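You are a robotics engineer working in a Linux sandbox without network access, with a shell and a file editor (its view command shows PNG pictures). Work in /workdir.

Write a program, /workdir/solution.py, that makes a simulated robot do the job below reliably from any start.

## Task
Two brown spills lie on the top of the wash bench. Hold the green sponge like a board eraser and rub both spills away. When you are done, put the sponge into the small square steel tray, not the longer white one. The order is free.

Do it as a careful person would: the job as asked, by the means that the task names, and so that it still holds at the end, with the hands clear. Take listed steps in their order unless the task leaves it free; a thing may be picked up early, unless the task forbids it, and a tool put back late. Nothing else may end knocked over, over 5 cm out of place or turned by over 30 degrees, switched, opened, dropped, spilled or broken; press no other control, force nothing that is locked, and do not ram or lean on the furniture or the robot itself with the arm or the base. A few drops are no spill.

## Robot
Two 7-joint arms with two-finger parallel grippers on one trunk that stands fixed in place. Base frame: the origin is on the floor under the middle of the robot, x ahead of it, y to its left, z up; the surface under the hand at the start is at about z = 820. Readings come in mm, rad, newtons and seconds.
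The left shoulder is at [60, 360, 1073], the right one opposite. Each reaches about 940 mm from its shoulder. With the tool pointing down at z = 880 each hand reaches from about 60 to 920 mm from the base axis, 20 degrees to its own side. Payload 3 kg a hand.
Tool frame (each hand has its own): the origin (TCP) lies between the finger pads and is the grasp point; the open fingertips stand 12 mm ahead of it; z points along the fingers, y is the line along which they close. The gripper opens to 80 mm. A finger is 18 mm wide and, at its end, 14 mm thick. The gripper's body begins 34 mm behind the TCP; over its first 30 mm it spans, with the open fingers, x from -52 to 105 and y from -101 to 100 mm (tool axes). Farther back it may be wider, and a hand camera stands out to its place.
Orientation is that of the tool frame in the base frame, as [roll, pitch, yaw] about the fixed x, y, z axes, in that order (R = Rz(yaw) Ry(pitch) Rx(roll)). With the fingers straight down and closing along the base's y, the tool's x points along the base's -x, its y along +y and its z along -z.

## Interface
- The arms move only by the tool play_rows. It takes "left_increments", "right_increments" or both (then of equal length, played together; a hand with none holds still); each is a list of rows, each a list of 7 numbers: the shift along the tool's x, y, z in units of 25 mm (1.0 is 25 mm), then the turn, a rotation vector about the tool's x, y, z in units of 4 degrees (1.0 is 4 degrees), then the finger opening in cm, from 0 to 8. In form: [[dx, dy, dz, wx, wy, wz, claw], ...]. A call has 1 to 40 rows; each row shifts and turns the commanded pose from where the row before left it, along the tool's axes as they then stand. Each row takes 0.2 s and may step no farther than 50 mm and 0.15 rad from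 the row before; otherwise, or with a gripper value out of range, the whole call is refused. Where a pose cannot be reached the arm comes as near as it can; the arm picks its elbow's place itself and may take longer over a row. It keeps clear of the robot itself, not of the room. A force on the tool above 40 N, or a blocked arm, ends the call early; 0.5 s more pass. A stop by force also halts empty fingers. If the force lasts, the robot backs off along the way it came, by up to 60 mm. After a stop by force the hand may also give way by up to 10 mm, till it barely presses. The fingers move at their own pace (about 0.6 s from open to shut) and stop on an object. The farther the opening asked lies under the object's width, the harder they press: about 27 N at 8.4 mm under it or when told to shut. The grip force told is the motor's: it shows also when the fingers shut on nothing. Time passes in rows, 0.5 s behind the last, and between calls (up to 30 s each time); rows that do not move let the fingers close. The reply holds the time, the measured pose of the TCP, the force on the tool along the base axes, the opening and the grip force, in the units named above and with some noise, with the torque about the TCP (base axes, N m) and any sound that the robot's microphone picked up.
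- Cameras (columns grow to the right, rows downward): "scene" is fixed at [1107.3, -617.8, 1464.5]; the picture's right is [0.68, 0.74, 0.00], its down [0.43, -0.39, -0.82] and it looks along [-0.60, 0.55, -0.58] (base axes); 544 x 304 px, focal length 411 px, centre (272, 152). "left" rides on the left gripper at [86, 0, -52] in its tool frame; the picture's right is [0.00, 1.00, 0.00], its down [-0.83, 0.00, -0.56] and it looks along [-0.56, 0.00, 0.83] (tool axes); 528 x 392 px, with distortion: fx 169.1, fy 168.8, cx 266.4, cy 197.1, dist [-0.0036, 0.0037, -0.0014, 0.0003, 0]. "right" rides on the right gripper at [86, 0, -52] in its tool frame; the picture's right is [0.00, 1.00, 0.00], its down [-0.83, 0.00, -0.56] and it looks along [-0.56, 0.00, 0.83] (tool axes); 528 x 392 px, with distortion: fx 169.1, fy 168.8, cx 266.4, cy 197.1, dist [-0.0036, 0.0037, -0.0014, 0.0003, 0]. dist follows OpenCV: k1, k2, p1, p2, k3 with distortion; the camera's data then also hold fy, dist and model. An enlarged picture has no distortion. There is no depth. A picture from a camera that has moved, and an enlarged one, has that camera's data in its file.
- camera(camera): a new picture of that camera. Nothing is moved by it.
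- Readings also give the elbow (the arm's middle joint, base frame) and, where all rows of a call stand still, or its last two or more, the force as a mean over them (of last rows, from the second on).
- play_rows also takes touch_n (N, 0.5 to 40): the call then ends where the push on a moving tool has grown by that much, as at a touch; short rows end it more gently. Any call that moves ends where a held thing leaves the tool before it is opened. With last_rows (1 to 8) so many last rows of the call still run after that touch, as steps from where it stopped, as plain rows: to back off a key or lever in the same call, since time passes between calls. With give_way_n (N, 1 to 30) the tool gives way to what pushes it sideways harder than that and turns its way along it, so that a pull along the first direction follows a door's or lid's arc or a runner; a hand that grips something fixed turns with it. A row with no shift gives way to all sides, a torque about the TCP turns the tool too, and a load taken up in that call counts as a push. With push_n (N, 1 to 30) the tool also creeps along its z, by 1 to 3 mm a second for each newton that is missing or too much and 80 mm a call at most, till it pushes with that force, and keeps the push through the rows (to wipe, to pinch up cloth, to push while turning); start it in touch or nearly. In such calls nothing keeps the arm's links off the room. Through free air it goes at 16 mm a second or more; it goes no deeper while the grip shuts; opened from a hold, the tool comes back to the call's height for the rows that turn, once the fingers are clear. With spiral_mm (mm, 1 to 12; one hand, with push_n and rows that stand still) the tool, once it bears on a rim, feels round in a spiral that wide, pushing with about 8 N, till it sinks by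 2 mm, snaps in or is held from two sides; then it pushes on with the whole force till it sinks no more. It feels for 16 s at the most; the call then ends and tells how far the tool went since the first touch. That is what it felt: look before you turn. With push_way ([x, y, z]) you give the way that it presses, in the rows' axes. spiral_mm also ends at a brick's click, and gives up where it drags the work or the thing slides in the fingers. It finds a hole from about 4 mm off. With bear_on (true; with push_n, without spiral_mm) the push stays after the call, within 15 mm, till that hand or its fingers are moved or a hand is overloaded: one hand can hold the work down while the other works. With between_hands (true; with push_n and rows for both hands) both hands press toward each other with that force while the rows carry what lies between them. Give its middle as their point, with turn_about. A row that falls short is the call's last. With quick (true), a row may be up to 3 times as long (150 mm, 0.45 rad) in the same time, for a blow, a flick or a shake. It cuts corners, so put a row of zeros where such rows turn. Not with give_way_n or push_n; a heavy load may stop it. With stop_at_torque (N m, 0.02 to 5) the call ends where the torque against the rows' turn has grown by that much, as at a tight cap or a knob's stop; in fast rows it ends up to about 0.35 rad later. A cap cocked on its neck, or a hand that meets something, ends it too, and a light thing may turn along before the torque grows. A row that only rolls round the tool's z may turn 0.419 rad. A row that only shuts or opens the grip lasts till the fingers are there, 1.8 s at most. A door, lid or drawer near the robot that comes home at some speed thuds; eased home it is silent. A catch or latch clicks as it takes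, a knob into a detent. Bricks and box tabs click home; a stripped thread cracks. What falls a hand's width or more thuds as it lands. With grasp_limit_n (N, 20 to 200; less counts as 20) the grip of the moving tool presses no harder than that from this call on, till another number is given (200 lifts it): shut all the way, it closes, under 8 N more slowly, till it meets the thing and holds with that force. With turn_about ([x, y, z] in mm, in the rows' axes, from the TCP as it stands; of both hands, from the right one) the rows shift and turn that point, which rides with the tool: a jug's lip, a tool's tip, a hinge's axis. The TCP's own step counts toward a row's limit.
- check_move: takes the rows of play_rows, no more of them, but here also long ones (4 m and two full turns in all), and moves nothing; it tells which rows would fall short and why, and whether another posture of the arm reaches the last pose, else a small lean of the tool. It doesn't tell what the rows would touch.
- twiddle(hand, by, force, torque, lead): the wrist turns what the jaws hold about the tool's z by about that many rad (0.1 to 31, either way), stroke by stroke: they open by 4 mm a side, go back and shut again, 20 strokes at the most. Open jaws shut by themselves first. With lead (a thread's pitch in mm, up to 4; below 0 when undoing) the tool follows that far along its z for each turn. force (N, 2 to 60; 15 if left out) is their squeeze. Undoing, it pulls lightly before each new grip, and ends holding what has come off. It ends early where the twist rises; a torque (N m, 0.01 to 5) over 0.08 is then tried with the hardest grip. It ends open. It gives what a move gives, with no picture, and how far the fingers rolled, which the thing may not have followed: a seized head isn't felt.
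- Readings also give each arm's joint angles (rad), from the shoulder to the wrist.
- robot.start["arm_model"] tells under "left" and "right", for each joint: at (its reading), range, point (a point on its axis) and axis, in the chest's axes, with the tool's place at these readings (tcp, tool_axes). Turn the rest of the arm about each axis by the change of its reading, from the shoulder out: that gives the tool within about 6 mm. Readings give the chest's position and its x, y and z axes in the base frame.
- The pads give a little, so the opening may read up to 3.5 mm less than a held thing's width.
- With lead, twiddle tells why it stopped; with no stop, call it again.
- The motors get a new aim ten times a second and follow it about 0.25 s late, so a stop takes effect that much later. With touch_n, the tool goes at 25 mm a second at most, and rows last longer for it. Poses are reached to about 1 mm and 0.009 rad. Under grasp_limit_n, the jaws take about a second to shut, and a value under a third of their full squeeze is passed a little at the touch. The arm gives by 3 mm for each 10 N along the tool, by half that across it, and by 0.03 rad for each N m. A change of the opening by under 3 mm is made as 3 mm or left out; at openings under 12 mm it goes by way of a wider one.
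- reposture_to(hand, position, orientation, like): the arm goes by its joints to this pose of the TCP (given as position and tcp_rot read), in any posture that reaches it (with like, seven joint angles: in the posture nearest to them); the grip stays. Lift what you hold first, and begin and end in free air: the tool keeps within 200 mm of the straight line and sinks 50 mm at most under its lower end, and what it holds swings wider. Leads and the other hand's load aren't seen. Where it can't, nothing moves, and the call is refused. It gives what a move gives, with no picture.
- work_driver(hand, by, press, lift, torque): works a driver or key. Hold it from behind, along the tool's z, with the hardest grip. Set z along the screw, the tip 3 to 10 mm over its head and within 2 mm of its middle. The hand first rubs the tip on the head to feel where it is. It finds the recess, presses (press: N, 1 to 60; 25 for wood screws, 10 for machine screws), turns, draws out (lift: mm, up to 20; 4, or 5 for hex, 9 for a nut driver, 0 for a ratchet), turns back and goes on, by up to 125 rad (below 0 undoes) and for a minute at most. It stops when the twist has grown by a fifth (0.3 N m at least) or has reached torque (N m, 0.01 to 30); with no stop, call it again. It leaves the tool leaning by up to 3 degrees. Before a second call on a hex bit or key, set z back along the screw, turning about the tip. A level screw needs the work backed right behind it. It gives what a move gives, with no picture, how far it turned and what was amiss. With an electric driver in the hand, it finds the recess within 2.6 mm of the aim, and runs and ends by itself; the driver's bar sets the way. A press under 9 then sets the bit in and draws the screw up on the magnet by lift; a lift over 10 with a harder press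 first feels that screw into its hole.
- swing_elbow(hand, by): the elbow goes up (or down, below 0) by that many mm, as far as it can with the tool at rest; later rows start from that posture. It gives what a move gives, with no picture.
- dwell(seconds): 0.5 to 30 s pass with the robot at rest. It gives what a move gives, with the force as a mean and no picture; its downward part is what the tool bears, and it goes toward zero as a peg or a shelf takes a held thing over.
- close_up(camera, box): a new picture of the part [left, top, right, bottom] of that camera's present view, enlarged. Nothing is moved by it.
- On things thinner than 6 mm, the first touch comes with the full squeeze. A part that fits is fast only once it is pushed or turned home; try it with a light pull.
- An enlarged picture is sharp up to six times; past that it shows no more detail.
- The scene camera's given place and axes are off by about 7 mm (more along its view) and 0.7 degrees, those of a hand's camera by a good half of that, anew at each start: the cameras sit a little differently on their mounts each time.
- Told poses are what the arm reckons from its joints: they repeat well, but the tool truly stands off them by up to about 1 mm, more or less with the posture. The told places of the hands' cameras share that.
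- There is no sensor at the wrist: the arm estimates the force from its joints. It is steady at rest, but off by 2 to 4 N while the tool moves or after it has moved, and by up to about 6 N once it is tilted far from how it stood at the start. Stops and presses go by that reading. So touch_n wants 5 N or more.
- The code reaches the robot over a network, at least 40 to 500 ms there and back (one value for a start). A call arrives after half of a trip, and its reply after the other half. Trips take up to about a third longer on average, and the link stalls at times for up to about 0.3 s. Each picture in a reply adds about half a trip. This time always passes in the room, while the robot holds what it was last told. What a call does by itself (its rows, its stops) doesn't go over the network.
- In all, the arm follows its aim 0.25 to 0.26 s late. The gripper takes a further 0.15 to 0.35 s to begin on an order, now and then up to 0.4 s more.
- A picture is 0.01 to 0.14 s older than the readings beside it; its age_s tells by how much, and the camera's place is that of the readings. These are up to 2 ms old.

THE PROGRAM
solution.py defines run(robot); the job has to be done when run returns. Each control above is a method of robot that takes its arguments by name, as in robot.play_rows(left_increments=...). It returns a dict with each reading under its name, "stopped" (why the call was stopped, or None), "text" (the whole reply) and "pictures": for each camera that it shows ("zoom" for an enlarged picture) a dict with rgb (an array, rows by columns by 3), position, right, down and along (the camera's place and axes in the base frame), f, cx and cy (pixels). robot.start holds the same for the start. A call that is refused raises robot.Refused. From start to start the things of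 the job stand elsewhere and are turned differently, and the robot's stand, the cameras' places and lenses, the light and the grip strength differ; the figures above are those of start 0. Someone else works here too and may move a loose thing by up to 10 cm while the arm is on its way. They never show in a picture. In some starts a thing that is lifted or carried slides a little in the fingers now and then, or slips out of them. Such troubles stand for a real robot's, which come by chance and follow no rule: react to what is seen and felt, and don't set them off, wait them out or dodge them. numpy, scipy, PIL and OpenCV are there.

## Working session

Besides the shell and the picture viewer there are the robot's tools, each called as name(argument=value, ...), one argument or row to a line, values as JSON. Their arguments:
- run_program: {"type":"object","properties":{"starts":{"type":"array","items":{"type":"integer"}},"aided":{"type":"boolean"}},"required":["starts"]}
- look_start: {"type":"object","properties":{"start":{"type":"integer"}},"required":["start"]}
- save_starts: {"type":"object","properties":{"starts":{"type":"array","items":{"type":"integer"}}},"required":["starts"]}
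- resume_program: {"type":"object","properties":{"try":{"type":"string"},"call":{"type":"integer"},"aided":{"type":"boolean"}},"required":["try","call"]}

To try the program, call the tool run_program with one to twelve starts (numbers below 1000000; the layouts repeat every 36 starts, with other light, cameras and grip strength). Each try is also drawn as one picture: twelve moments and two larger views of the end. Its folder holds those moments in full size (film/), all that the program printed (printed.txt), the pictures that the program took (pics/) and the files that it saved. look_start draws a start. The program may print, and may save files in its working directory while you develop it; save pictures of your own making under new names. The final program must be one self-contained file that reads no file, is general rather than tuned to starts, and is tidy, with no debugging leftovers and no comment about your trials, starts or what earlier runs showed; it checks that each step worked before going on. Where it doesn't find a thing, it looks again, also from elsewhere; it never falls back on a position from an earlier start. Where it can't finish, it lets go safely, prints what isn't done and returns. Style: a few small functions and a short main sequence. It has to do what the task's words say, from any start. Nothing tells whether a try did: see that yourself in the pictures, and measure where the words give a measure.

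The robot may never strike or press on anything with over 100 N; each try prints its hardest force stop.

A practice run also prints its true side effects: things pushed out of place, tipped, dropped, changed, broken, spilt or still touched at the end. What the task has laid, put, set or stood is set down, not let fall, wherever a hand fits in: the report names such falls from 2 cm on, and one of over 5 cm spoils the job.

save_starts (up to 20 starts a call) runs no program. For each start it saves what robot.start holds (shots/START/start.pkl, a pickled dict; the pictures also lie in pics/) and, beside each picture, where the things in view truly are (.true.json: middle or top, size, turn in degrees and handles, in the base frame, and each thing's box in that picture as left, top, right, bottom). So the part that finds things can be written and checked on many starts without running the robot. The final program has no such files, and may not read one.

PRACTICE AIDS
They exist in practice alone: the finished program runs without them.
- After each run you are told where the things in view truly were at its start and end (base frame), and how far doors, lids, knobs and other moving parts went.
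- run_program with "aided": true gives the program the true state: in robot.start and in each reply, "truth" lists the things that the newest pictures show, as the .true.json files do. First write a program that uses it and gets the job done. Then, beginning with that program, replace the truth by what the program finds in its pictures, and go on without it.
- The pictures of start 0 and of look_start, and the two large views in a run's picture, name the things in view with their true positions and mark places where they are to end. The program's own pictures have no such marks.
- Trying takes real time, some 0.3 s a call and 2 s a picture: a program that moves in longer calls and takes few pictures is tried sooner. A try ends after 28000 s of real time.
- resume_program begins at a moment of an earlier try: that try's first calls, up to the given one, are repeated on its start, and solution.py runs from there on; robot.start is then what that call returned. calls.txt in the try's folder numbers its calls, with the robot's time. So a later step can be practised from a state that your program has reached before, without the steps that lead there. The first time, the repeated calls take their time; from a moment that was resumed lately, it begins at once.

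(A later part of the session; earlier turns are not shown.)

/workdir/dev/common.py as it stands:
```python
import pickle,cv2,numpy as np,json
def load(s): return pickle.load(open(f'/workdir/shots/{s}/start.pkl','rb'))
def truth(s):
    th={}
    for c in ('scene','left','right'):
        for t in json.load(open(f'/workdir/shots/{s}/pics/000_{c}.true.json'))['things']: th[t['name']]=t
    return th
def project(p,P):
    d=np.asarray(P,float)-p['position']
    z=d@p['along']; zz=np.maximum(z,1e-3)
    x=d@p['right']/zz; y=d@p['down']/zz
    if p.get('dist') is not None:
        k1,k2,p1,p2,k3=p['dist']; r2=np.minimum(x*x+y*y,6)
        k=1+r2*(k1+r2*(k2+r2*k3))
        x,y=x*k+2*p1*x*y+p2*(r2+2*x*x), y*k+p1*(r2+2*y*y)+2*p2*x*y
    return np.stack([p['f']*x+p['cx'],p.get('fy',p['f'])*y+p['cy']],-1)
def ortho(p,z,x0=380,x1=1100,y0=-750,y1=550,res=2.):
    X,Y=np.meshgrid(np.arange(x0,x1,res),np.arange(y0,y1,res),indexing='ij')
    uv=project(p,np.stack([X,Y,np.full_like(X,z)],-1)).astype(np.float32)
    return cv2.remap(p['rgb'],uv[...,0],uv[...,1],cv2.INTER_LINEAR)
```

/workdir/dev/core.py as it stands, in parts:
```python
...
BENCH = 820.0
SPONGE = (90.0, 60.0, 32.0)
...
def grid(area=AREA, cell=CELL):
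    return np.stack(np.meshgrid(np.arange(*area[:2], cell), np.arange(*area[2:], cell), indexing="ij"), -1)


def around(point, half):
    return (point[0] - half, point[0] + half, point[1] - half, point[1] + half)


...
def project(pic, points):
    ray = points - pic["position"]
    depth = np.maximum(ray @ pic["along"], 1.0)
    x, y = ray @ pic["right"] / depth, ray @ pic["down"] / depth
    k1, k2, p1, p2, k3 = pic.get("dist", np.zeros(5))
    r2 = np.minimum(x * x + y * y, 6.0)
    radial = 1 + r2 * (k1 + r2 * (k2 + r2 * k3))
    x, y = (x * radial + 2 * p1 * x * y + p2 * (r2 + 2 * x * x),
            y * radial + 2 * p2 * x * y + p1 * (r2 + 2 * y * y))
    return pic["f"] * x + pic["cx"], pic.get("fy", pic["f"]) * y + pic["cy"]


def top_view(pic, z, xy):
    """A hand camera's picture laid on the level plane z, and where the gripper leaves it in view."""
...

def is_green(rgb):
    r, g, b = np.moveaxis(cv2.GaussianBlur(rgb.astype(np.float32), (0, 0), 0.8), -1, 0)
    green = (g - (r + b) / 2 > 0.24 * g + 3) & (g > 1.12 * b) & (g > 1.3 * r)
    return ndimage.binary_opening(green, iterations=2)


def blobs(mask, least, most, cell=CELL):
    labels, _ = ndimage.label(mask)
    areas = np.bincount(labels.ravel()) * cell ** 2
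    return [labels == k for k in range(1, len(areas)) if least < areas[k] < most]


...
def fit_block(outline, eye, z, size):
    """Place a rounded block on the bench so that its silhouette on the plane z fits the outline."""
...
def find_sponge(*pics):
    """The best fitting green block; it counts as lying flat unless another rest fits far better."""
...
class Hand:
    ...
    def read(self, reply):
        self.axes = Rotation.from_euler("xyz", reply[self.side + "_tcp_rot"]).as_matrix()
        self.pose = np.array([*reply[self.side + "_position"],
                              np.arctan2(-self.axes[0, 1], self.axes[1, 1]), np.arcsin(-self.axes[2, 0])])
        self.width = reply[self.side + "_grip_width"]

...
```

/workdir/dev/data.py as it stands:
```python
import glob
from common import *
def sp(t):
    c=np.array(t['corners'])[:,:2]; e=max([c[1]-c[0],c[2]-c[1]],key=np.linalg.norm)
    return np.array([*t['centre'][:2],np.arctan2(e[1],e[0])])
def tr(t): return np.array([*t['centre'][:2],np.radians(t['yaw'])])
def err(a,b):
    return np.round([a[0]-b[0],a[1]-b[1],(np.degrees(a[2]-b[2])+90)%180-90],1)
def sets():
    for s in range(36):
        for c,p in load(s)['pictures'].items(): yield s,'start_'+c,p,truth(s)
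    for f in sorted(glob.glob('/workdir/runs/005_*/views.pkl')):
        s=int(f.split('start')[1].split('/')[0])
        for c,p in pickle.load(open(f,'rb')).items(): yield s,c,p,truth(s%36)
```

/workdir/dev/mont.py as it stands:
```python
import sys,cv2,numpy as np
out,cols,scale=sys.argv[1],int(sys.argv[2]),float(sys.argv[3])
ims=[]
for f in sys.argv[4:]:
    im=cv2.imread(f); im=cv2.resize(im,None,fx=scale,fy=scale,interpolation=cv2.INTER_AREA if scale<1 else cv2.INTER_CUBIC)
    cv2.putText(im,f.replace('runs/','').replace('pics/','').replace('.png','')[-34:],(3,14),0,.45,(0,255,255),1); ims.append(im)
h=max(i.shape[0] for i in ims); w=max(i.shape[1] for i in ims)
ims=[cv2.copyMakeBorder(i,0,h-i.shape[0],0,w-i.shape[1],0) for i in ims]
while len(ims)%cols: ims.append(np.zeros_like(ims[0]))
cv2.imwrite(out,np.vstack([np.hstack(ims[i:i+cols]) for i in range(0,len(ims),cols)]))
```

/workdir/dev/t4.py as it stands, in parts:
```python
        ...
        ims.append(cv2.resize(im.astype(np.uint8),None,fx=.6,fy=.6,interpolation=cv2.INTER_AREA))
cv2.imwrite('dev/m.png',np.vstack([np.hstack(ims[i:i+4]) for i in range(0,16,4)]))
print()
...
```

```bash
cd /workdir; cat > dev/rp.py <<'E'
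import json,cv2,numpy as np
def rp(f):
    j=json.load(open(f[:-4]+'.json'))
    p={k:(np.array(v) if isinstance(v,list) else v) for k,v in j.items()}
    p['rgb']=np.ascontiguousarray(cv2.imread(f)[...,::-1]); return p
E
cat > dev/t6.py <<'E'
import sys; sys.path.insert(0,'dev')
from rp import *; from core import *
pic=rp('runs/006_start3/pics/018_left.png')
z, xy = BENCH + 16, grid(cell=1.5)
rgb=top_view(pic, z, xy)[0]
green = is_green(rgb)
for blob in blobs(green, 100, 400000, 1.5):
    outline = xy[blob & ~ndimage.binary_erosion(blob)]
    print(blob.sum()*2.25, outline.min(0), outline.max(0), fit_block(outline,pic['position'],z,SPONGE))
u, v = project(pic, np.dstack([xy, np.full(xy.shape[:2], z)]))
green &= (u > 0) & (u < pic["rgb"].shape[1]) & (v > 0) & (v < pic["rgb"].shape[0])
for blob in blobs(green, 100, 400000, 1.5):
    outline = xy[blob & ~ndimage.binary_erosion(blob)]
    print(blob.sum()*2.25, outline.min(0), outline.max(0), fit_block(outline,pic['position'],z,SPONGE))
o=rgb.copy(); o[green]=o[green]*0.5+[120,0,0]
cv2.imwrite('dev/m.png',o[:300,350:700,::-1].repeat(2,0).repeat(2,1))
E
python3 dev/t6.py
```

```text
114.75 [485.  -23.5] [492.5  -4. ] Sponge(at=array([532.18548859,  59.62492393]), yaw=np.float64(0.6544986321950415), size=(90.0, 60.0, 32.0), misfit=np.float64(73.28920683171727))
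4950.0 [528.5  -2.5] [608.  89.] Sponge(at=array([570.83351826,  72.91407565]), yaw=np.float64(1.570796375316684), size=(90.0, 60.0, 32.0), misfit=np.float64(21.9015204965216))
114.75 [485.  -23.5] [492.5  -4. ] Sponge(at=array([532.18548859,  59.62492393]), yaw=np.float64(0.6544986321950415), size=(90.0, 60.0, 32.0), misfit=np.float64(73.28920683171727))
4950.0 [528.5  -2.5] [608.  89.] Sponge(at=array([570.83351826,  72.91407565]), yaw=np.float64(1.570796375316684), size=(90.0, 60.0, 32.0), misfit=np.float64(21.9015204965216))[ WARN:0@0.814] global loadsave.cpp:1063 imwrite_ Unsupported depth image for selected encoder is fallbacked to CV_8U.
```

View /workdir/dev/m.png

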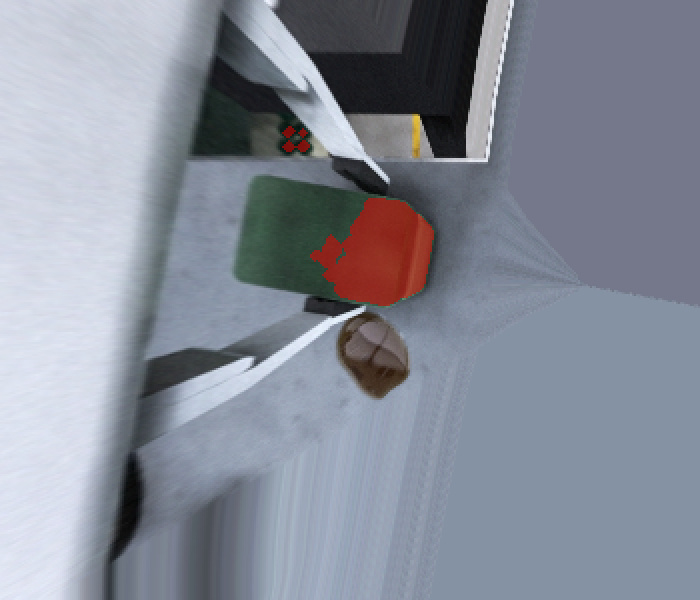

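```bash
cd /workdir; cat > dev/t6.py <<'E'
import sys; sys.path.insert(0,'dev')
from rp import *; from core import *
import data as D
pic=rp('runs/006_start3/pics/018_left.png')
im=cv2.GaussianBlur(pic['rgb'].astype(np.float32),(0,0),.8)
for v in (195,230,260,290,315): print(v,im[v,270].round())
def f(c): 
    r,g,b=c; return np.round([(g-(r+b)/2)/g,g/b,g/r],2)
print(f(im[315,270]))
for s in range(0,36):
    for c in ('left','right'):
        p=D.load(s)['pictures'][c]
        rgb,seen=top_view(p,BENCH,grid((500,900,-450,350),8.0))
        print(s,c[0],f(np.median(rgb[seen],0)),end='  ')
    if s%2: print()
E
python3 dev/t6.py
```

```text
195 [ 70. 117.  82.]
230 [50. 89. 64.]
260 [53. 86. 66.]
290 [48. 73. 58.]
315 [59. 86. 69.]
[0.26 1.25 1.46]
0 l [-0.    0.92  1.09]  0 r [-0.01  0.89  1.12]  1 l [0.02 0.97 1.07]  1 r [0.02 0.98 1.08]  
2 l [-0.01  0.92  1.08]  2 r [-0.01  0.92  1.07]  3 l [-0.03  0.89  1.08]  3 r [-0.02  0.9   1.08]  
4 l [0.01 0.97 1.06]  4 r [0.   0.97 1.04]  5 l [-0.01  0.9   1.08]  5 r [0.01 0.93 1.09]  
6 l [-0.02  0.87  1.12]  6 r [-0.    0.89  1.13]  7 l [-0.01  0.89  1.12]  7 r [-0.01  0.88  1.13]  
8 l [-0.01  0.91  1.08]  8 r [-0.01  0.92  1.06]  9 l [-0.01  0.87  1.14]  9 r [0.02 0.97 1.08]  
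10 l [-0.03  0.85  1.15]  10 r [-0.03  0.85  1.13]  11 l [-0.01  0.91  1.1 ]  11 r [-0.02  0.93  1.04]  
12 l [0.   0.93 1.09]  12 r [-0.01  0.91  1.08]  13 l [-0.01  0.93  1.04]  13 r [-0.    0.97  1.04]  
14 l [0.01 0.9  1.14]  14 r [-0.01  0.89  1.12]  15 l [0.   0.93 1.08]  15 r [-0.01  0.94  1.06]  
16 l [0.   0.9  1.13]  16 r [-0.01  0.87  1.15]  17 l [-0.03  0.91  1.05]  17 r [-0.02  0.89  1.08]  
18 l [0.01 0.91 1.13]  18 r [-0.01  0.94  1.04]  19 l [0.01 0.96 1.08]  19 r [0.02 0.96 1.08]  
20 l [-0.02  0.91  1.07]  20 r [-0.04  0.9   1.03]  21 l [-0.02  0.91  1.08]  21 r [-0.02  0.95  1.01]  
22 l [-0.04  0.87  1.07]  22 r [-0.04  0.87  1.09]  23 l [-0.02  0.96  1.  ]  23 r [-0.01  0.94  1.04]  
24 l [-0.01  0.93  1.07]  24 r [-0.02  0.96  1.  ]  25 l [0.01 0.95 1.08]  25 r [0.02 0.94 1.11]  
26 l [0.01 0.93 1.12]  26 r [0.   0.94 1.08]  27 l [-0.02  0.92  1.06]  27 r [-0.    0.9   1.12]  
28 l [-0.02  0.89  1.09]  28 r [0.   0.92 1.11]  29 l [-0.01  0.93  1.07]  29 r [-0.02  0.92  1.07]  
30 l [-0.    0.98  1.02]  30 r [-0.01  0.99  1.  ]  31 l [-0.01  0.89  1.13]  31 r [-0.01  0.93  1.06]  
32 l [-0.02  0.94  1.02]  32 r [-0.02  0.93  1.04]  33 l [0.   0.96 1.04]  33 r [-0.    0.94  1.06]  
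34 l [-0.03  0.9   1.06]  34 r [0.02 0.97 1.07]  35 l [0.03 0.96 1.12]  35 r [0.01 0.92 1.12]  
```

```bash
cd /workdir; python3 - <<'E'
s=open('dev/core.py').read()
old=s[s.index("def is_green(rgb):"):s.index("def blobs(")]
new='''def is_green(rgb):
    """Clearly green patches, together with the duller green that adjoins them."""
    r, g, b = np.moveaxis(cv2.GaussianBlur(rgb.astype(np.float32), (0, 0), 0.8), -1, 0)
    excess = (g - (r + b) / 2 - 3) / (g + 1)
    clear = ndimage.binary_opening((excess > 0.24) & (g > 1.12 * b) & (g > 1.3 * r), iterations=2)
    dull = ndimage.binary_opening((excess > 0.14) & (g > 1.05 * b) & (g > 1.18 * r), iterations=2)
    return ndimage.binary_propagation(clear, mask=dull)


'''
s=s.replace(old,new)
open('dev/core.py','w').write(s)
E
cat > dev/t6.py <<'E'
import sys; sys.path.insert(0,'dev')
from rp import *; from core import *
for n in ('014_left','018_left'): print(find_sponge(rp(f'runs/006_start3/pics/{n}.png')))
E
python3 dev/t6.py; cat dev/core.py dev/debug_tail.py > solution.py
```

```text
Sponge(at=array([564.64006585,  33.50605016]), yaw=np.float64(1.3885622925224987), size=(90.0, 60.0, 32.0), misfit=np.float64(1.1892375556726669))
Sponge(at=array([565.35007403,  36.41857496]), yaw=np.float64(1.3962548547729647), size=(90.0, 60.0, 32.0), misfit=np.float64(0.6601559540290661))
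```

run_program(
  starts=[3],
  aided=true,
)

```text
start 3: the program ran to its end; ended at 256 s after 93 calls; force stops 6, the hardest at 64 N; side effects: none; picture: runs/007_start3/film.png
truly, at the start (base frame, mm): sponge middle [568.0, 33.0, 836.0]; drip tray middle [536.0, -430.0, 845.0], turned 111.0 degrees; smeared pump casing middle [800.0, -287.0, 904.0], turned 0.0 degrees; ultrasonic bath start button middle [683.0, 470.0, 850.0], slid to -0.0 (shut 0.0, open 5.0)
truly, at the end (base frame, mm): sponge middle [550.0, -430.0, 840.0]; drip tray middle [536.0, -430.0, 845.0], turned 111.0 degrees; ultrasonic bath start button middle [683.0, 470.0, 850.0], slid to -0.0 (shut 0.0, open 5.0); ultrasonic bath lid middle [789.0, 550.0, 1003.0], turned to -0.0 degrees (shut 0.0, open 100.0)
truly, parts that move: ultrasonic bath start button slides from 0 (shut) to 5 (open) mm: -0 at the start, -0 to -0 on the way, -0 at the end; ultrasonic bath lid turns from 0 (shut) to 100 (open) degrees: -0 at the start, -0 to -0 on the way, -0 at the end
Setback in rubbing away the spill at [862. 466.]: stopped in row 15 (left hand): the force on the tool passed its limit at 51 N (the readings are from after the stop); the commanded pose is now the measured one
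Setback in rubbing away the spill at [862. 466.]: stopped in row 4 (left hand): the force on the tool passed its limit at 63 N (the readings are from after the stop); the commanded pose is now the measured one
Setback in rubbing away the spill at [862. 466.]: stopped in row 4 (left hand): the force on the tool passed its limit at 54 N (the readings are from after the stop); the commanded pose is now the measured one
Setback in rubbing away the spill at [862. 466.]: stopped in row 4 (left hand): the force on the tool passed its limit at 53 N (the readings are from after the stop); the commanded pose is now the measured one
Setback in rubbing away the spill at [862. 466.]: stopped in row 4 (left hand): the force on the tool passed its limit at 60 N (the readings are from after the stop); the commanded pose is now the measured one
Setback in rubbing away the spill at [862. 466.]: stopped in row 4 (left hand): the force on the tool passed its limit at 64 N (the readings are from after the stop); the commanded pose is now the measured one
Not done: rubbing away the spill at [862. 466.]
```

View /workdir/runs/007_start3/film.png

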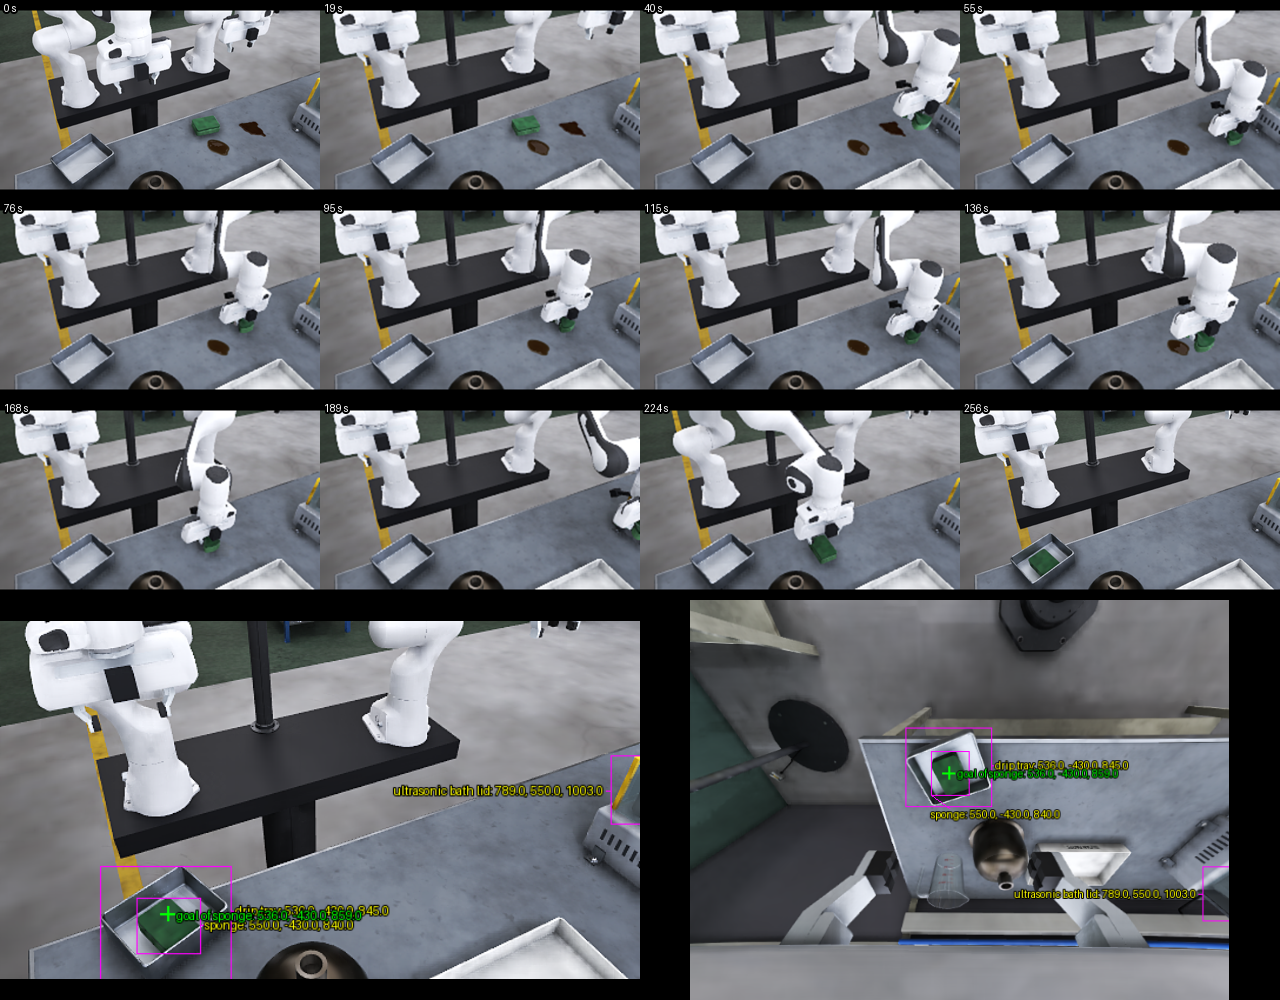

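```bash
cd /workdir; cut -c1-200 runs/007_start3/log.txt | sed 's/np.float64//g; s/np.float32//g'; python3 dev/mont.py dev/m.png 2 1.5 runs/007_start3/pics/003_left.png runs/007_start3/pics/004_right.png
```

```text
survey
   1 l 8  t 2.3 [589.8, 265.2, 1179.6] F [-0.1, 1.0, -0.2] w 80.0  
   2 r 6  t 4.3 [590.0, -265.5, 1180.2] F [1.1, 0.5, -0.5] w 80.0  
   3 cam left [('S', [568.0, 33.0, 836.0], 852.0), ('T', [536.0, -430.0, 845.0], 111.0)]
   4 cam right [('S', [568.0, 33.0, 836.0], 852.0), ('T', [536.0, -430.0, 845.0], 111.0)]
       find_sponge -> Sponge(at=array([566.78,  34.15]), yaw=(1.3910277786761855), size=(90.0, 60.0, 32.0), misfit=(1.2009263314653973))
       find_tray -> Tray(at=array([ 534.56, -426.57]), yaw=(-1.2042771838760873), score=(1.0147079))
survey
   5 l 4  t 10.8 [590.0, 264.9, 1180.5] F [-0.2, 0.2, -1.0] w 80.0  
   6 r 4  t 12.4 [590.0, -265.3, 1180.1] F [1.1, 0.7, -0.3] w 80.0  
   7 cam left [('S', [568.0, 33.0, 836.0], 852.0), ('T', [536.0, -430.0, 845.0], 111.0)]
   8 cam right [('S', [568.0, 33.0, 836.0], 852.0), ('T', [536.0, -430.0, 845.0], 111.0)]
       find_sponge -> Sponge(at=array([566.68,  34.16]), yaw=(1.3869995147013392), size=(90.0, 60.0, 32.0), misfit=(1.170586188933988))
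       find_tray -> Tray(at=array([ 534.56, -426.57]), yaw=(-1.2042771838760873), score=(1.0007222))
pick_up
   9 r 8  t 19.4 [449.7, -398.7, 1180.1] F [0.6, 0.6, -0.7] w 80.0  
   10 l 18  t 23.8 [566.4, 34.2, 899.6] F [-2.0, 0.6, 1.1] w 80.0  
   11 cam left [('S', [568.0, 33.0, 836.0], 852.0), ('T', [536.0, -430.0, 845.0], 111.0)]
       find_sponge -> Sponge(at=array([564.36,  33.58]), yaw=(1.3883728047706487), size=(90.0, 60.0, 32.0), misfit=(1.1694905532853557))
   12 l 1  t 25.6 [564.3, 33.8, 900.6] F [0.9, 0.1, 0.5] w 80.0  
   13 l 15 {'touch_n': 8.0} t 29.4 [564.2, 33.3, 843.8] F [-1.3, 1.2, 1.5] w 80.0  
   14 cam left [('S', [568.0, 33.0, 836.0], 852.0), ('T', [536.0, -430.0, 845.0], 111.0)]
       find_sponge -> Sponge(at=array([565.14,  35.89]), yaw=(1.3932117263242687), size=(90.0, 60.0, 32.0), misfit=(0.7859927948853425))
   15 l 2  t 33.0 [564.6, 33.1, 843.9] F [-1.6, 0.6, 3.1] w 21.8  
   16 cam left [('S', [565.0, 33.0, 837.0], 854.0), ('T', [536.0, -430.0, 845.0], 111.0)]
   17 l 4  t 35.3 [564.4, 34.1, 918.1] F [0.0, 0.3, -1.3] w 21.8  
   18 cam left [('S', [564.0, 34.0, 908.0], 927.0), ('T', [536.0, -430.0, 845.0], 111.0)]
       sits_well -> (np.True_, (0.83))
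inspect
   19 l 18  t 40.2 [721.5, 197.6, 954.0] F [-1.6, -0.4, -0.2] w 21.8  
   20 cam left [('S', [721.0, 197.0, 944.0], 963.0), ('T', [536.0, -430.0, 845.0], 111.0)]
       find_stain -> 1409
rub
   21 l 8  t 43.2 [605.3, 170.1, 917.4] F [0.4, 1.6, 0.0] w 21.8  
   22 l 21 {'touch_n': 6.0} t 48.1 [606.0, 170.1, 844.8] F [0.4, 1.7, 0.2] w 21.8 stopped in row 21 (left hand): the force on the tool changed by as much as was asked; the  
   23 l 31 {'push_n': 10.0} t 55.2 [704.4, 225.6, 838.2] F [-6.8, -0.3, 11.2] w 22.1  
   24 l 31 {'push_n': 10.0} t 62.2 [609.5, 171.3, 838.3] F [4.9, 1.0, 8.4] w 22.1  
   25 l 31 {'push_n': 10.0} t 69.2 [702.6, 226.6, 837.7] F [-6.5, -1.1, 11.7] w 22.1  
   26 l 31 {'push_n': 10.0} t 76.2 [608.9, 171.3, 837.5] F [4.8, 0.1, 10.3] w 22.1  
   27 l 31 {'push_n': 10.0} t 83.3 [702.2, 226.2, 837.5] F [-7.9, 0.0, 10.7] w 22.1  
inspect
   28 l 9  t 85.9 [721.6, 198.5, 950.6] F [-1.3, 0.9, -1.8] w 21.4  
   29 l 1  t 87.0 [719.2, 197.0, 954.5] F [-0.6, 1.1, -0.1] w 21.4  
   30 cam left [('S', [719.0, 197.0, 945.0], 964.0), ('T', [536.0, -430.0, 845.0], 111.0)]
       find_stain -> 27
rub
   31 l 8  t 89.9 [608.4, 176.4, 918.8] F [0.0, 0.6, -0.3] w 21.4  
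   32 l 22 {'touch_n': 6.0} t 95.0 [609.0, 175.7, 844.7] F [-0.5, -0.1, 2.8] w 21.8 stopped in row 21 (left hand): the force on the tool changed by as much as was asked; the  
   33 l 29 {'push_n': 10.0} t 101.6 [699.3, 222.3, 837.9] F [-4.8, 0.9, 9.0] w 22.1  
   34 l 29 {'push_n': 10.0} t 108.3 [610.8, 176.1, 837.8] F [4.6, 0.2, 8.3] w 22.1  
   35 l 29 {'push_n': 10.0} t 114.9 [696.7, 221.8, 837.6] F [-6.2, 1.4, 9.4] w 22.1  
   36 l 29 {'push_n': 10.0} t 121.6 [612.3, 175.7, 837.3] F [5.1, 1.8, 9.9] w 22.1  
   37 l 29 {'push_n': 10.0} t 128.2 [696.8, 222.4, 837.2] F [-6.6, 1.9, 11.4] w 22.1  
inspect
   38 l 9  t 130.9 [720.4, 197.9, 950.5] F [-1.4, 1.3, -0.5] w 21.4  
   39 l 1  t 131.9 [719.7, 197.2, 954.8] F [-1.8, 0.4, -0.6] w 21.4  
   40 cam left [('S', [720.0, 198.0, 945.0], 963.0), ('T', [536.0, -430.0, 845.0], 111.0)]
       find_stain -> 0
   41 cam left [('S', [720.0, 198.0, 945.0], 963.0), ('T', [536.0, -430.0, 845.0], 111.0)]
       sits_well -> (np.True_, (0.85))
inspect
   42 l 10  t 136.0 [739.7, 21.7, 954.9] F [-0.1, 1.2, -0.3] w 21.4  
   43 cam left [('S', [739.0, 22.0, 945.0], 964.0), ('T', [536.0, -430.0, 845.0], 111.0)]
       find_stain -> 1223
rub
   44 l 8  t 138.9 [626.3, -5.3, 918.4] F [0.0, 0.5, 0.0] w 21.4  
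   45 l 22 {'touch_n': 6.0} t 144.1 [626.7, -5.7, 843.7] F [-1.0, 0.4, 1.2] w 21.8 stopped in row 22 (left hand): the force on the tool changed by as much as was asked; the  
   46 l 26 {'push_n': 10.0} t 150.2 [712.9, 43.2, 837.5] F [-5.1, 0.9, 9.9] w 21.8  
   47 l 26 {'push_n': 10.0} t 156.2 [628.4, -4.7, 837.7] F [4.4, 1.1, 9.1] w 22.1  
   48 l 26 {'push_n': 10.0} t 162.2 [710.1, 43.4, 837.6] F [-6.1, 1.0, 11.3] w 22.1  
   49 l 26 {'push_n': 10.0} t 168.2 [628.9, -4.3, 837.5] F [4.7, 1.3, 8.5] w 22.1  
   50 l 26 {'push_n': 10.0} t 174.3 [709.9, 43.4, 837.6] F [-4.0, -1.3, 8.6] w 21.8  
inspect
   51 l 9  t 176.9 [740.8, 22.5, 949.4] F [-1.4, 0.0, -0.3] w 21.4  
   52 l 1  t 178.1 [740.2, 21.2, 955.0] F [-1.0, 0.5, -1.2] w 21.4  
   53 cam left [('S', [740.0, 21.0, 946.0], 965.0), ('T', [536.0, -430.0, 845.0], 111.0)]
       find_stain -> 0
   54 cam left [('S', [740.0, 21.0, 946.0], 964.0), ('T', [536.0, -430.0, 845.0], 111.0)]
       sits_well -> (np.True_, (0.82))
inspect
   55 l 20  t 182.8 [801.7, 281.0, 953.3] F [-3.1, -4.1, -0.7] w 21.4 stopped in row 15 (left hand): the force on the tool passed its limit at 51 N (the reading 
   !! inspect stopped in row 15 (left hand): the force on the tool passed its limit at 51 N (the readings are from after the stop); the commanded pose is now the measured one
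   56 cam left [('S', [801.0, 281.0, 944.0], 962.0), ('T', [536.0, -430.0, 845.0], 111.0)]
       sits_well -> (np.True_, (0.82))
inspect
   57 l 10  t 184.9 [802.6, 281.2, 952.4] F [-2.8, -5.5, -2.1] w 21.4 stopped in row 4 (left hand): the force on the tool passed its limit at 63 N (the readings 
   !! inspect stopped in row 4 (left hand): the force on the tool passed its limit at 63 N (the readings are from after the stop); the commanded pose is now the measured one
   58 cam left [('S', [803.0, 281.0, 943.0], 962.0), ('T', [536.0, -430.0, 845.0], 111.0)]
       sits_well -> (np.True_, (0.82))
inspect
   59 l 10  t 186.9 [804.5, 281.0, 951.3] F [-3.6, -4.7, -0.6] w 21.4 stopped in row 4 (left hand): the force on the tool passed its limit at 54 N (the readings 
   !! inspect stopped in row 4 (left hand): the force on the tool passed its limit at 54 N (the readings are from after the stop); the commanded pose is now the measured one
   60 cam left [('S', [805.0, 281.0, 942.0], 961.0), ('T', [536.0, -430.0, 845.0], 111.0)]
       sits_well -> (np.True_, (0.82))
inspect
   61 l 10  t 189.0 [805.9, 281.2, 951.1] F [-3.2, -5.2, -0.7] w 21.4 stopped in row 4 (left hand): the force on the tool passed its limit at 53 N (the readings 
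   !! inspect stopped in row 4 (left hand): the force on the tool passed its limit at 53 N (the readings are from after the stop); the commanded pose is now the measured one
   62 cam left [('S', [805.0, 281.0, 942.0], 960.0), ('T', [536.0, -430.0, 845.0], 111.0)]
       sits_well -> (np.True_, (0.82))
inspect
   63 l 10  t 191.0 [806.7, 281.1, 950.8] F [-3.7, -7.8, -0.8] w 21.4 stopped in row 4 (left hand): the force on the tool passed its limit at 60 N (the readings 
   !! inspect stopped in row 4 (left hand): the force on the tool passed its limit at 60 N (the readings are from after the stop); the commanded pose is now the measured one
   64 cam left [('S', [806.0, 281.0, 941.0], 960.0), ('T', [536.0, -430.0, 845.0], 111.0)]
       sits_well -> (np.True_, (0.82))
inspect
   65 l 10  t 193.0 [808.5, 281.6, 949.5] F [-1.3, -5.0, -2.9] w 21.4 stopped in row 4 (left hand): the force on the tool passed its limit at 64 N (the readings 
   !! inspect stopped in row 4 (left hand): the force on the tool passed its limit at 64 N (the readings are from after the stop); the commanded pose is now the measured one
set_down
   66 l 20  t 197.8 [628.8, -105.1, 928.3] F [0.4, 1.3, -0.7] w 21.4  
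   67 l 1  t 199.0 [631.8, -105.4, 917.5] F [-1.4, 0.0, 0.1] w 21.4  
   68 l 21 {'touch_n': 6.0} t 204.2 [632.3, -106.0, 842.7] F [-1.1, 1.3, 2.4] w 21.8 stopped in row 21 (left hand): the force on the tool changed by as much as was asked; the  
   69 l 2  t 205.9 [631.8, -105.6, 842.0] F [-0.8, 0.1, -0.4] w 70.4  
   70 l 4  t 207.5 [631.4, -105.9, 899.5] F [-0.6, 0.1, -0.7] w 70.4  
survey
   71 l 16  t 211.6 [589.0, 266.3, 1179.4] F [-0.4, 0.9, 0.1] w 80.0  
   72 r 8  t 214.0 [591.2, -265.0, 1177.9] F [-0.4, -1.0, -0.3] w 80.0  
   73 cam left [('S', [631.0, -106.0, 836.0], 852.0), ('T', [536.0, -430.0, 845.0], 111.0)]
   74 cam right [('S', [631.0, -106.0, 836.0], 852.0), ('T', [536.0, -430.0, 845.0], 111.0)]
       find_sponge -> Sponge(at=array([ 628.15, -104.81]), yaw=(-0.014411143427480311), size=(90.0, 60.0, 32.0), misfit=(0.5479551591345558))
       find_tray -> Tray(at=array([ 533.84, -424.7 ]), yaw=(-1.2042771838760873), score=(0.98244584))
pick_up
   75 l 8  t 220.9 [451.0, 400.0, 1179.7] F [-0.4, -0.4, -0.5] w 80.0  
   76 r 12  t 224.2 [628.8, -104.5, 900.4] F [1.0, 0.1, -1.3] w 80.0  
   77 cam right [('S', [631.0, -106.0, 836.0], 852.0), ('T', [536.0, -430.0, 845.0], 111.0)]
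       find_sponge -> Sponge(at=array([ 626.41, -104.68]), yaw=(3.1339795373459096), size=(90.0, 60.0, 32.0), misfit=(0.48688827758217634))
   78 r 1  t 225.8 [626.6, -105.4, 900.4] F [1.4, 0.1, -1.5] w 80.0  
   79 r 15 {'touch_n': 8.0} t 229.6 [626.5, -105.5, 843.2] F [0.5, 0.3, 0.3] w 80.0  
   80 cam right [('S', [631.0, -106.0, 836.0], 852.0), ('T', [536.0, -430.0, 845.0], 111.0)]
       find_sponge -> Sponge(at=array([ 620.12, -104.48]), yaw=(-2.998659286507286e-06), size=(90.0, 60.0, 32.0), misfit=(3.29993988681586))
   81 r 2  t 232.9 [626.8, -105.2, 844.3] F [0.4, 0.1, 2.8] w 22.1  
   82 cam right [('S', [631.0, -105.0, 837.0], 854.0), ('T', [536.0, -430.0, 845.0], 111.0)]
   83 r 4  t 235.0 [626.0, -105.0, 916.8] F [1.1, -0.5, -1.1] w 21.4  
   84 cam right [('S', [630.0, -105.0, 905.0], 926.0), ('T', [536.0, -430.0, 845.0], 111.0)]
       sits_well -> (np.True_, (0.78))
lay_in_tray
   85 r 16  t 239.6 [534.5, -424.4, 920.5] F [0.0, -0.3, -0.6] w 21.4  
   86 cam right [('S', [538.0, -423.0, 908.0], 929.0), ('T', [536.0, -430.0, 845.0], 111.0)]
       find_tray -> Tray(at=array([ 546.18, -431.75]), yaw=(0.3665191429188092), score=(0.9947169))
       sits_well -> (np.True_, (0.77))
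   87 r 1  t 241.6 [546.5, -432.0, 920.3] F [-0.6, 0.3, -1.3] w 21.4  
   88 r 20 {'touch_n': 6.0} t 246.5 [547.0, -431.9, 851.1] F [0.3, -0.2, 2.0] w 21.8 stopped in row 20 (right hand): the force on the tool changed by as much as was asked; the 
   89 r 2  t 248.3 [547.0, -432.0, 849.9] F [0.1, 0.0, 0.2] w 69.8  
   90 r 4  t 249.9 [546.6, -432.0, 900.0] F [0.3, -0.4, -0.7] w 69.8  
   91 r 8  t 252.4 [575.6, -431.7, 1041.0] F [0.5, 0.0, -0.8] w 80.0  
   92 cam right [('S', [550.0, -430.0, 840.0], 856.0), ('T', [536.0, -430.0, 845.0], 111.0)]
       find_sponge -> Sponge(at=array([ 552.6 , -427.75]), yaw=(0.3510692282280211), size=(90.0, 60.0, 32.0), misfit=(3.3091115495402446))
       find_tray -> Tray(at=array([ 535.27, -428.44]), yaw=(-1.2042771838760873), score=(1.8722122))
       lies_in_tray -> True
finish
   93 r 8  t 255.9 [449.7, -399.6, 1179.5] F [0.6, 0.4, -0.8] w 80.0  
```

View /workdir/dev/m.png

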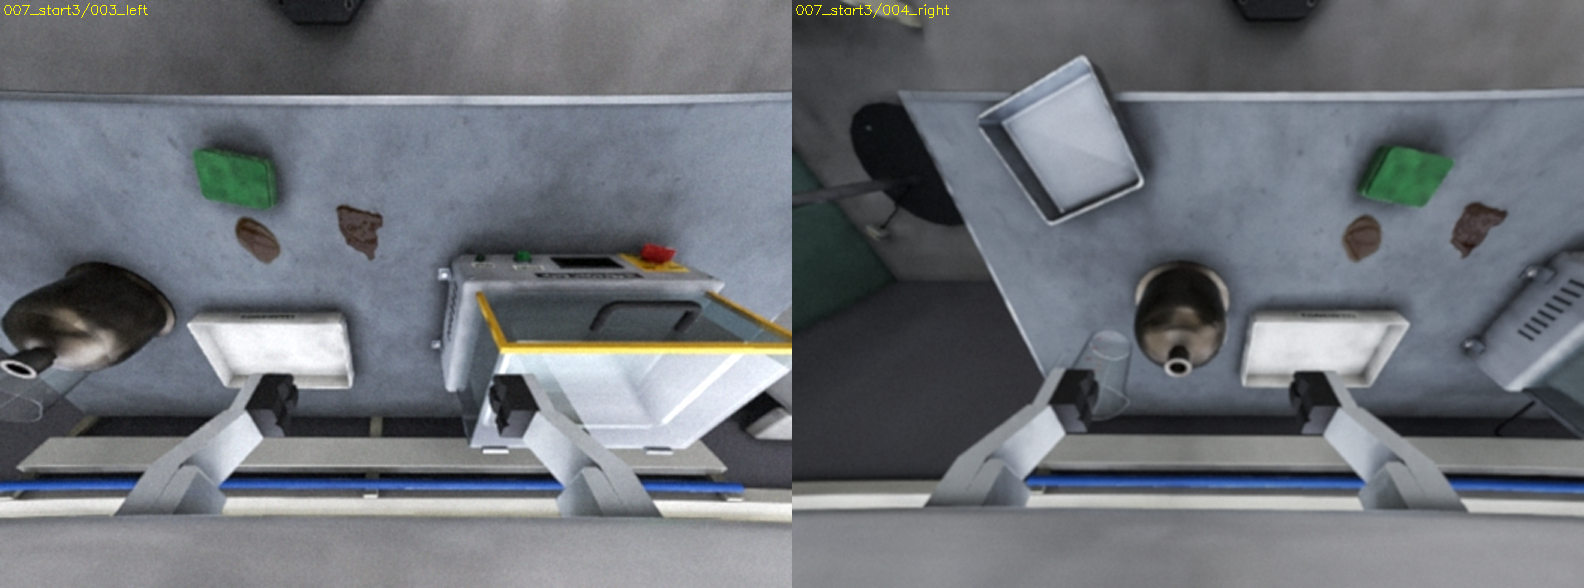

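```bash
cd /workdir; ls runs/007_start3/pics | grep png | tr '\n' ' '; cd runs/007_start3/pics; F=($(ls *.png | grep -v 000_)); python3 /workdir/dev/mont.py /workdir/dev/m.png 3 1 ${F[6]} ${F[7]} ${F[8]} ${F[9]} ${F[10]} ${F[13]} ${F[24]} ${F[25]} ${F[26]}
```

```text
000_left.png 000_right.png 000_scene.png 003_left.png 004_right.png 009_left.png 010_right.png 014_left.png 018_left.png 021_left.png 023_left.png 026_left.png 042_left.png 059_left.png 060_left.png 063_left.png 077_left.png 078_left.png 080_left.png 082_left.png 084_left.png 087_left.png 089_left.png 100_left.png 101_right.png 105_right.png 108_right.png 110_right.png 112_right.png 115_right.png 122_right.png 
```

View /workdir/dev/m.png

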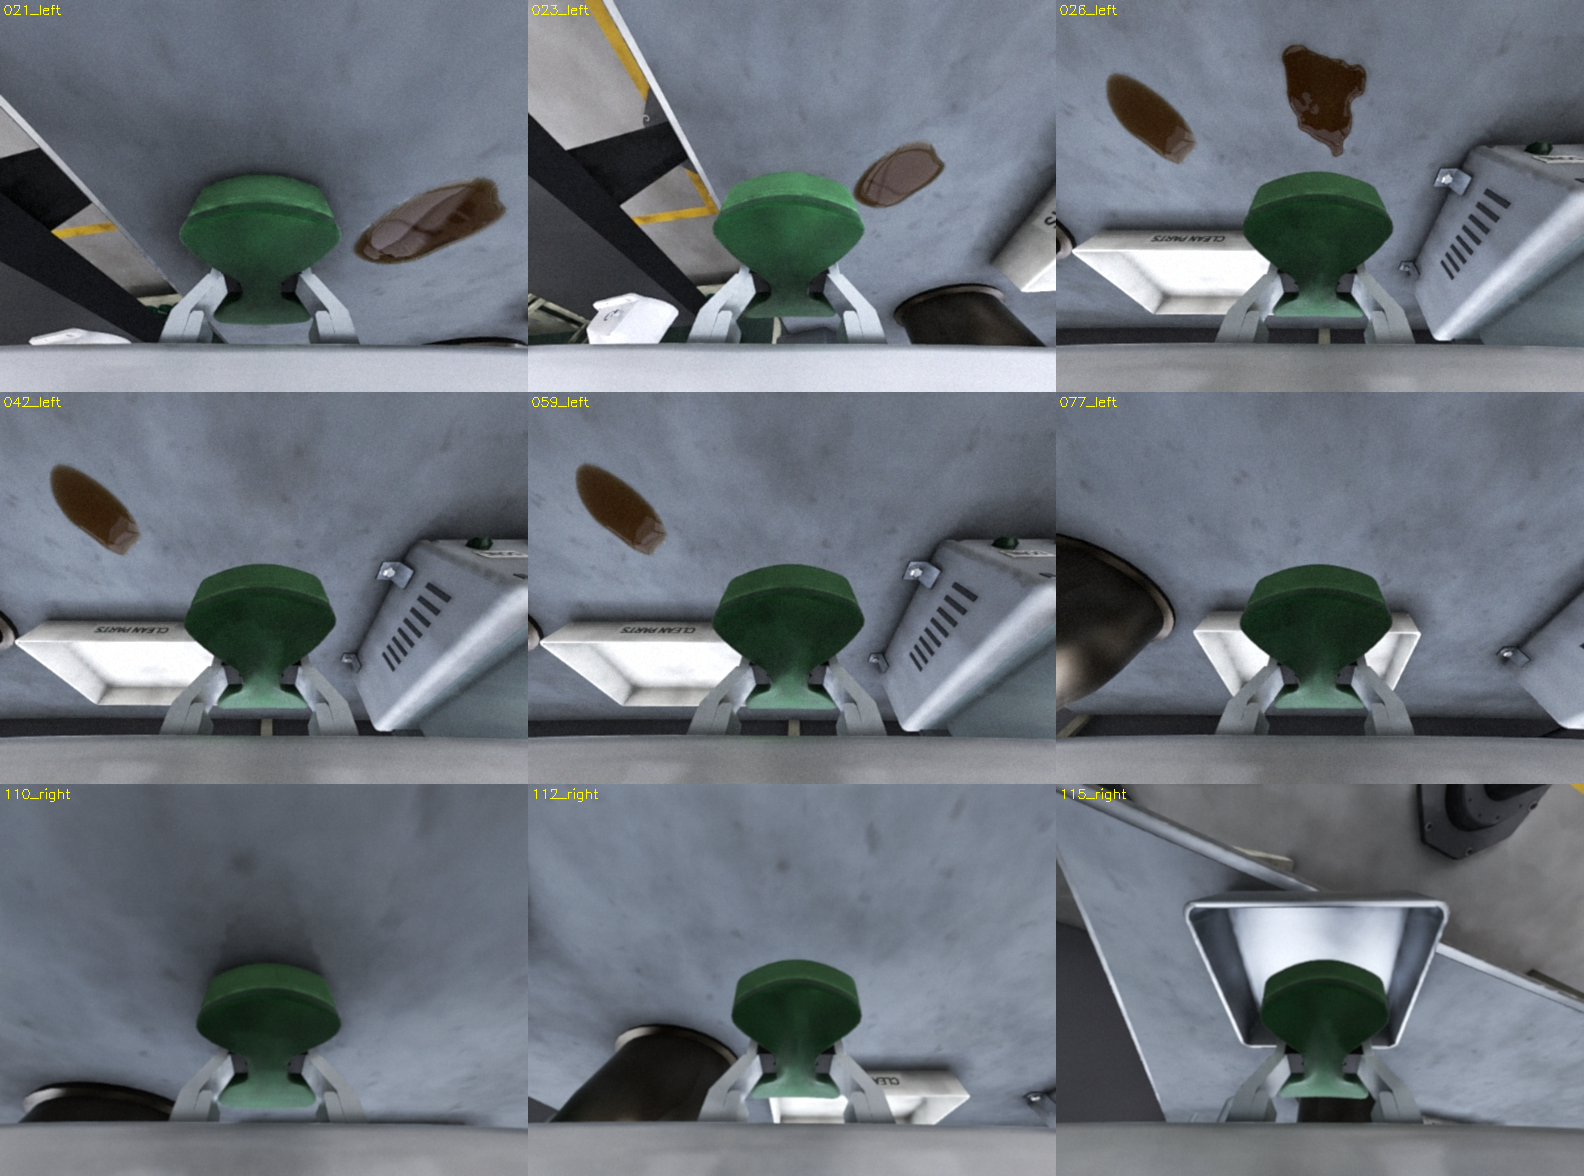

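```bash
cd /workdir; cat > dev/t7.py <<'E'
import sys; sys.path.insert(0,'dev')
from rp import *; from core import *
def chroma(f,c,h=110):
    pic=rp(f); xy=grid(around(c,h),1.0); rgb,seen=top_view(pic,BENCH,xy)
    col=np.log(cv2.GaussianBlur(rgb,(0,0),3)+8); w=col[...,0]-col[...,2]; w-=np.median(w[seen])
    a=cv2.applyColorMap(np.clip(128+w/0.08*128,0,255).astype(np.uint8),cv2.COLORMAP_JET)
    b=np.clip((rgb-np.median(rgb[seen],0))*3+128,0,255).astype(np.uint8)[...,::-1]
    return np.vstack([b,a])
if __name__=='__main__':
    d=sys.argv[1]; c=(float(sys.argv[2]),float(sys.argv[3]))
    cv2.imwrite('dev/m.png',np.hstack([chroma(f'runs/{d}/pics/{n}.png',c) for n in sys.argv[4:]]))
E
python3 dev/t7.py 007_start3 649 198 003_left 026_left 042_left 059_left 100_left 101_right
```

```text
(no output)
```

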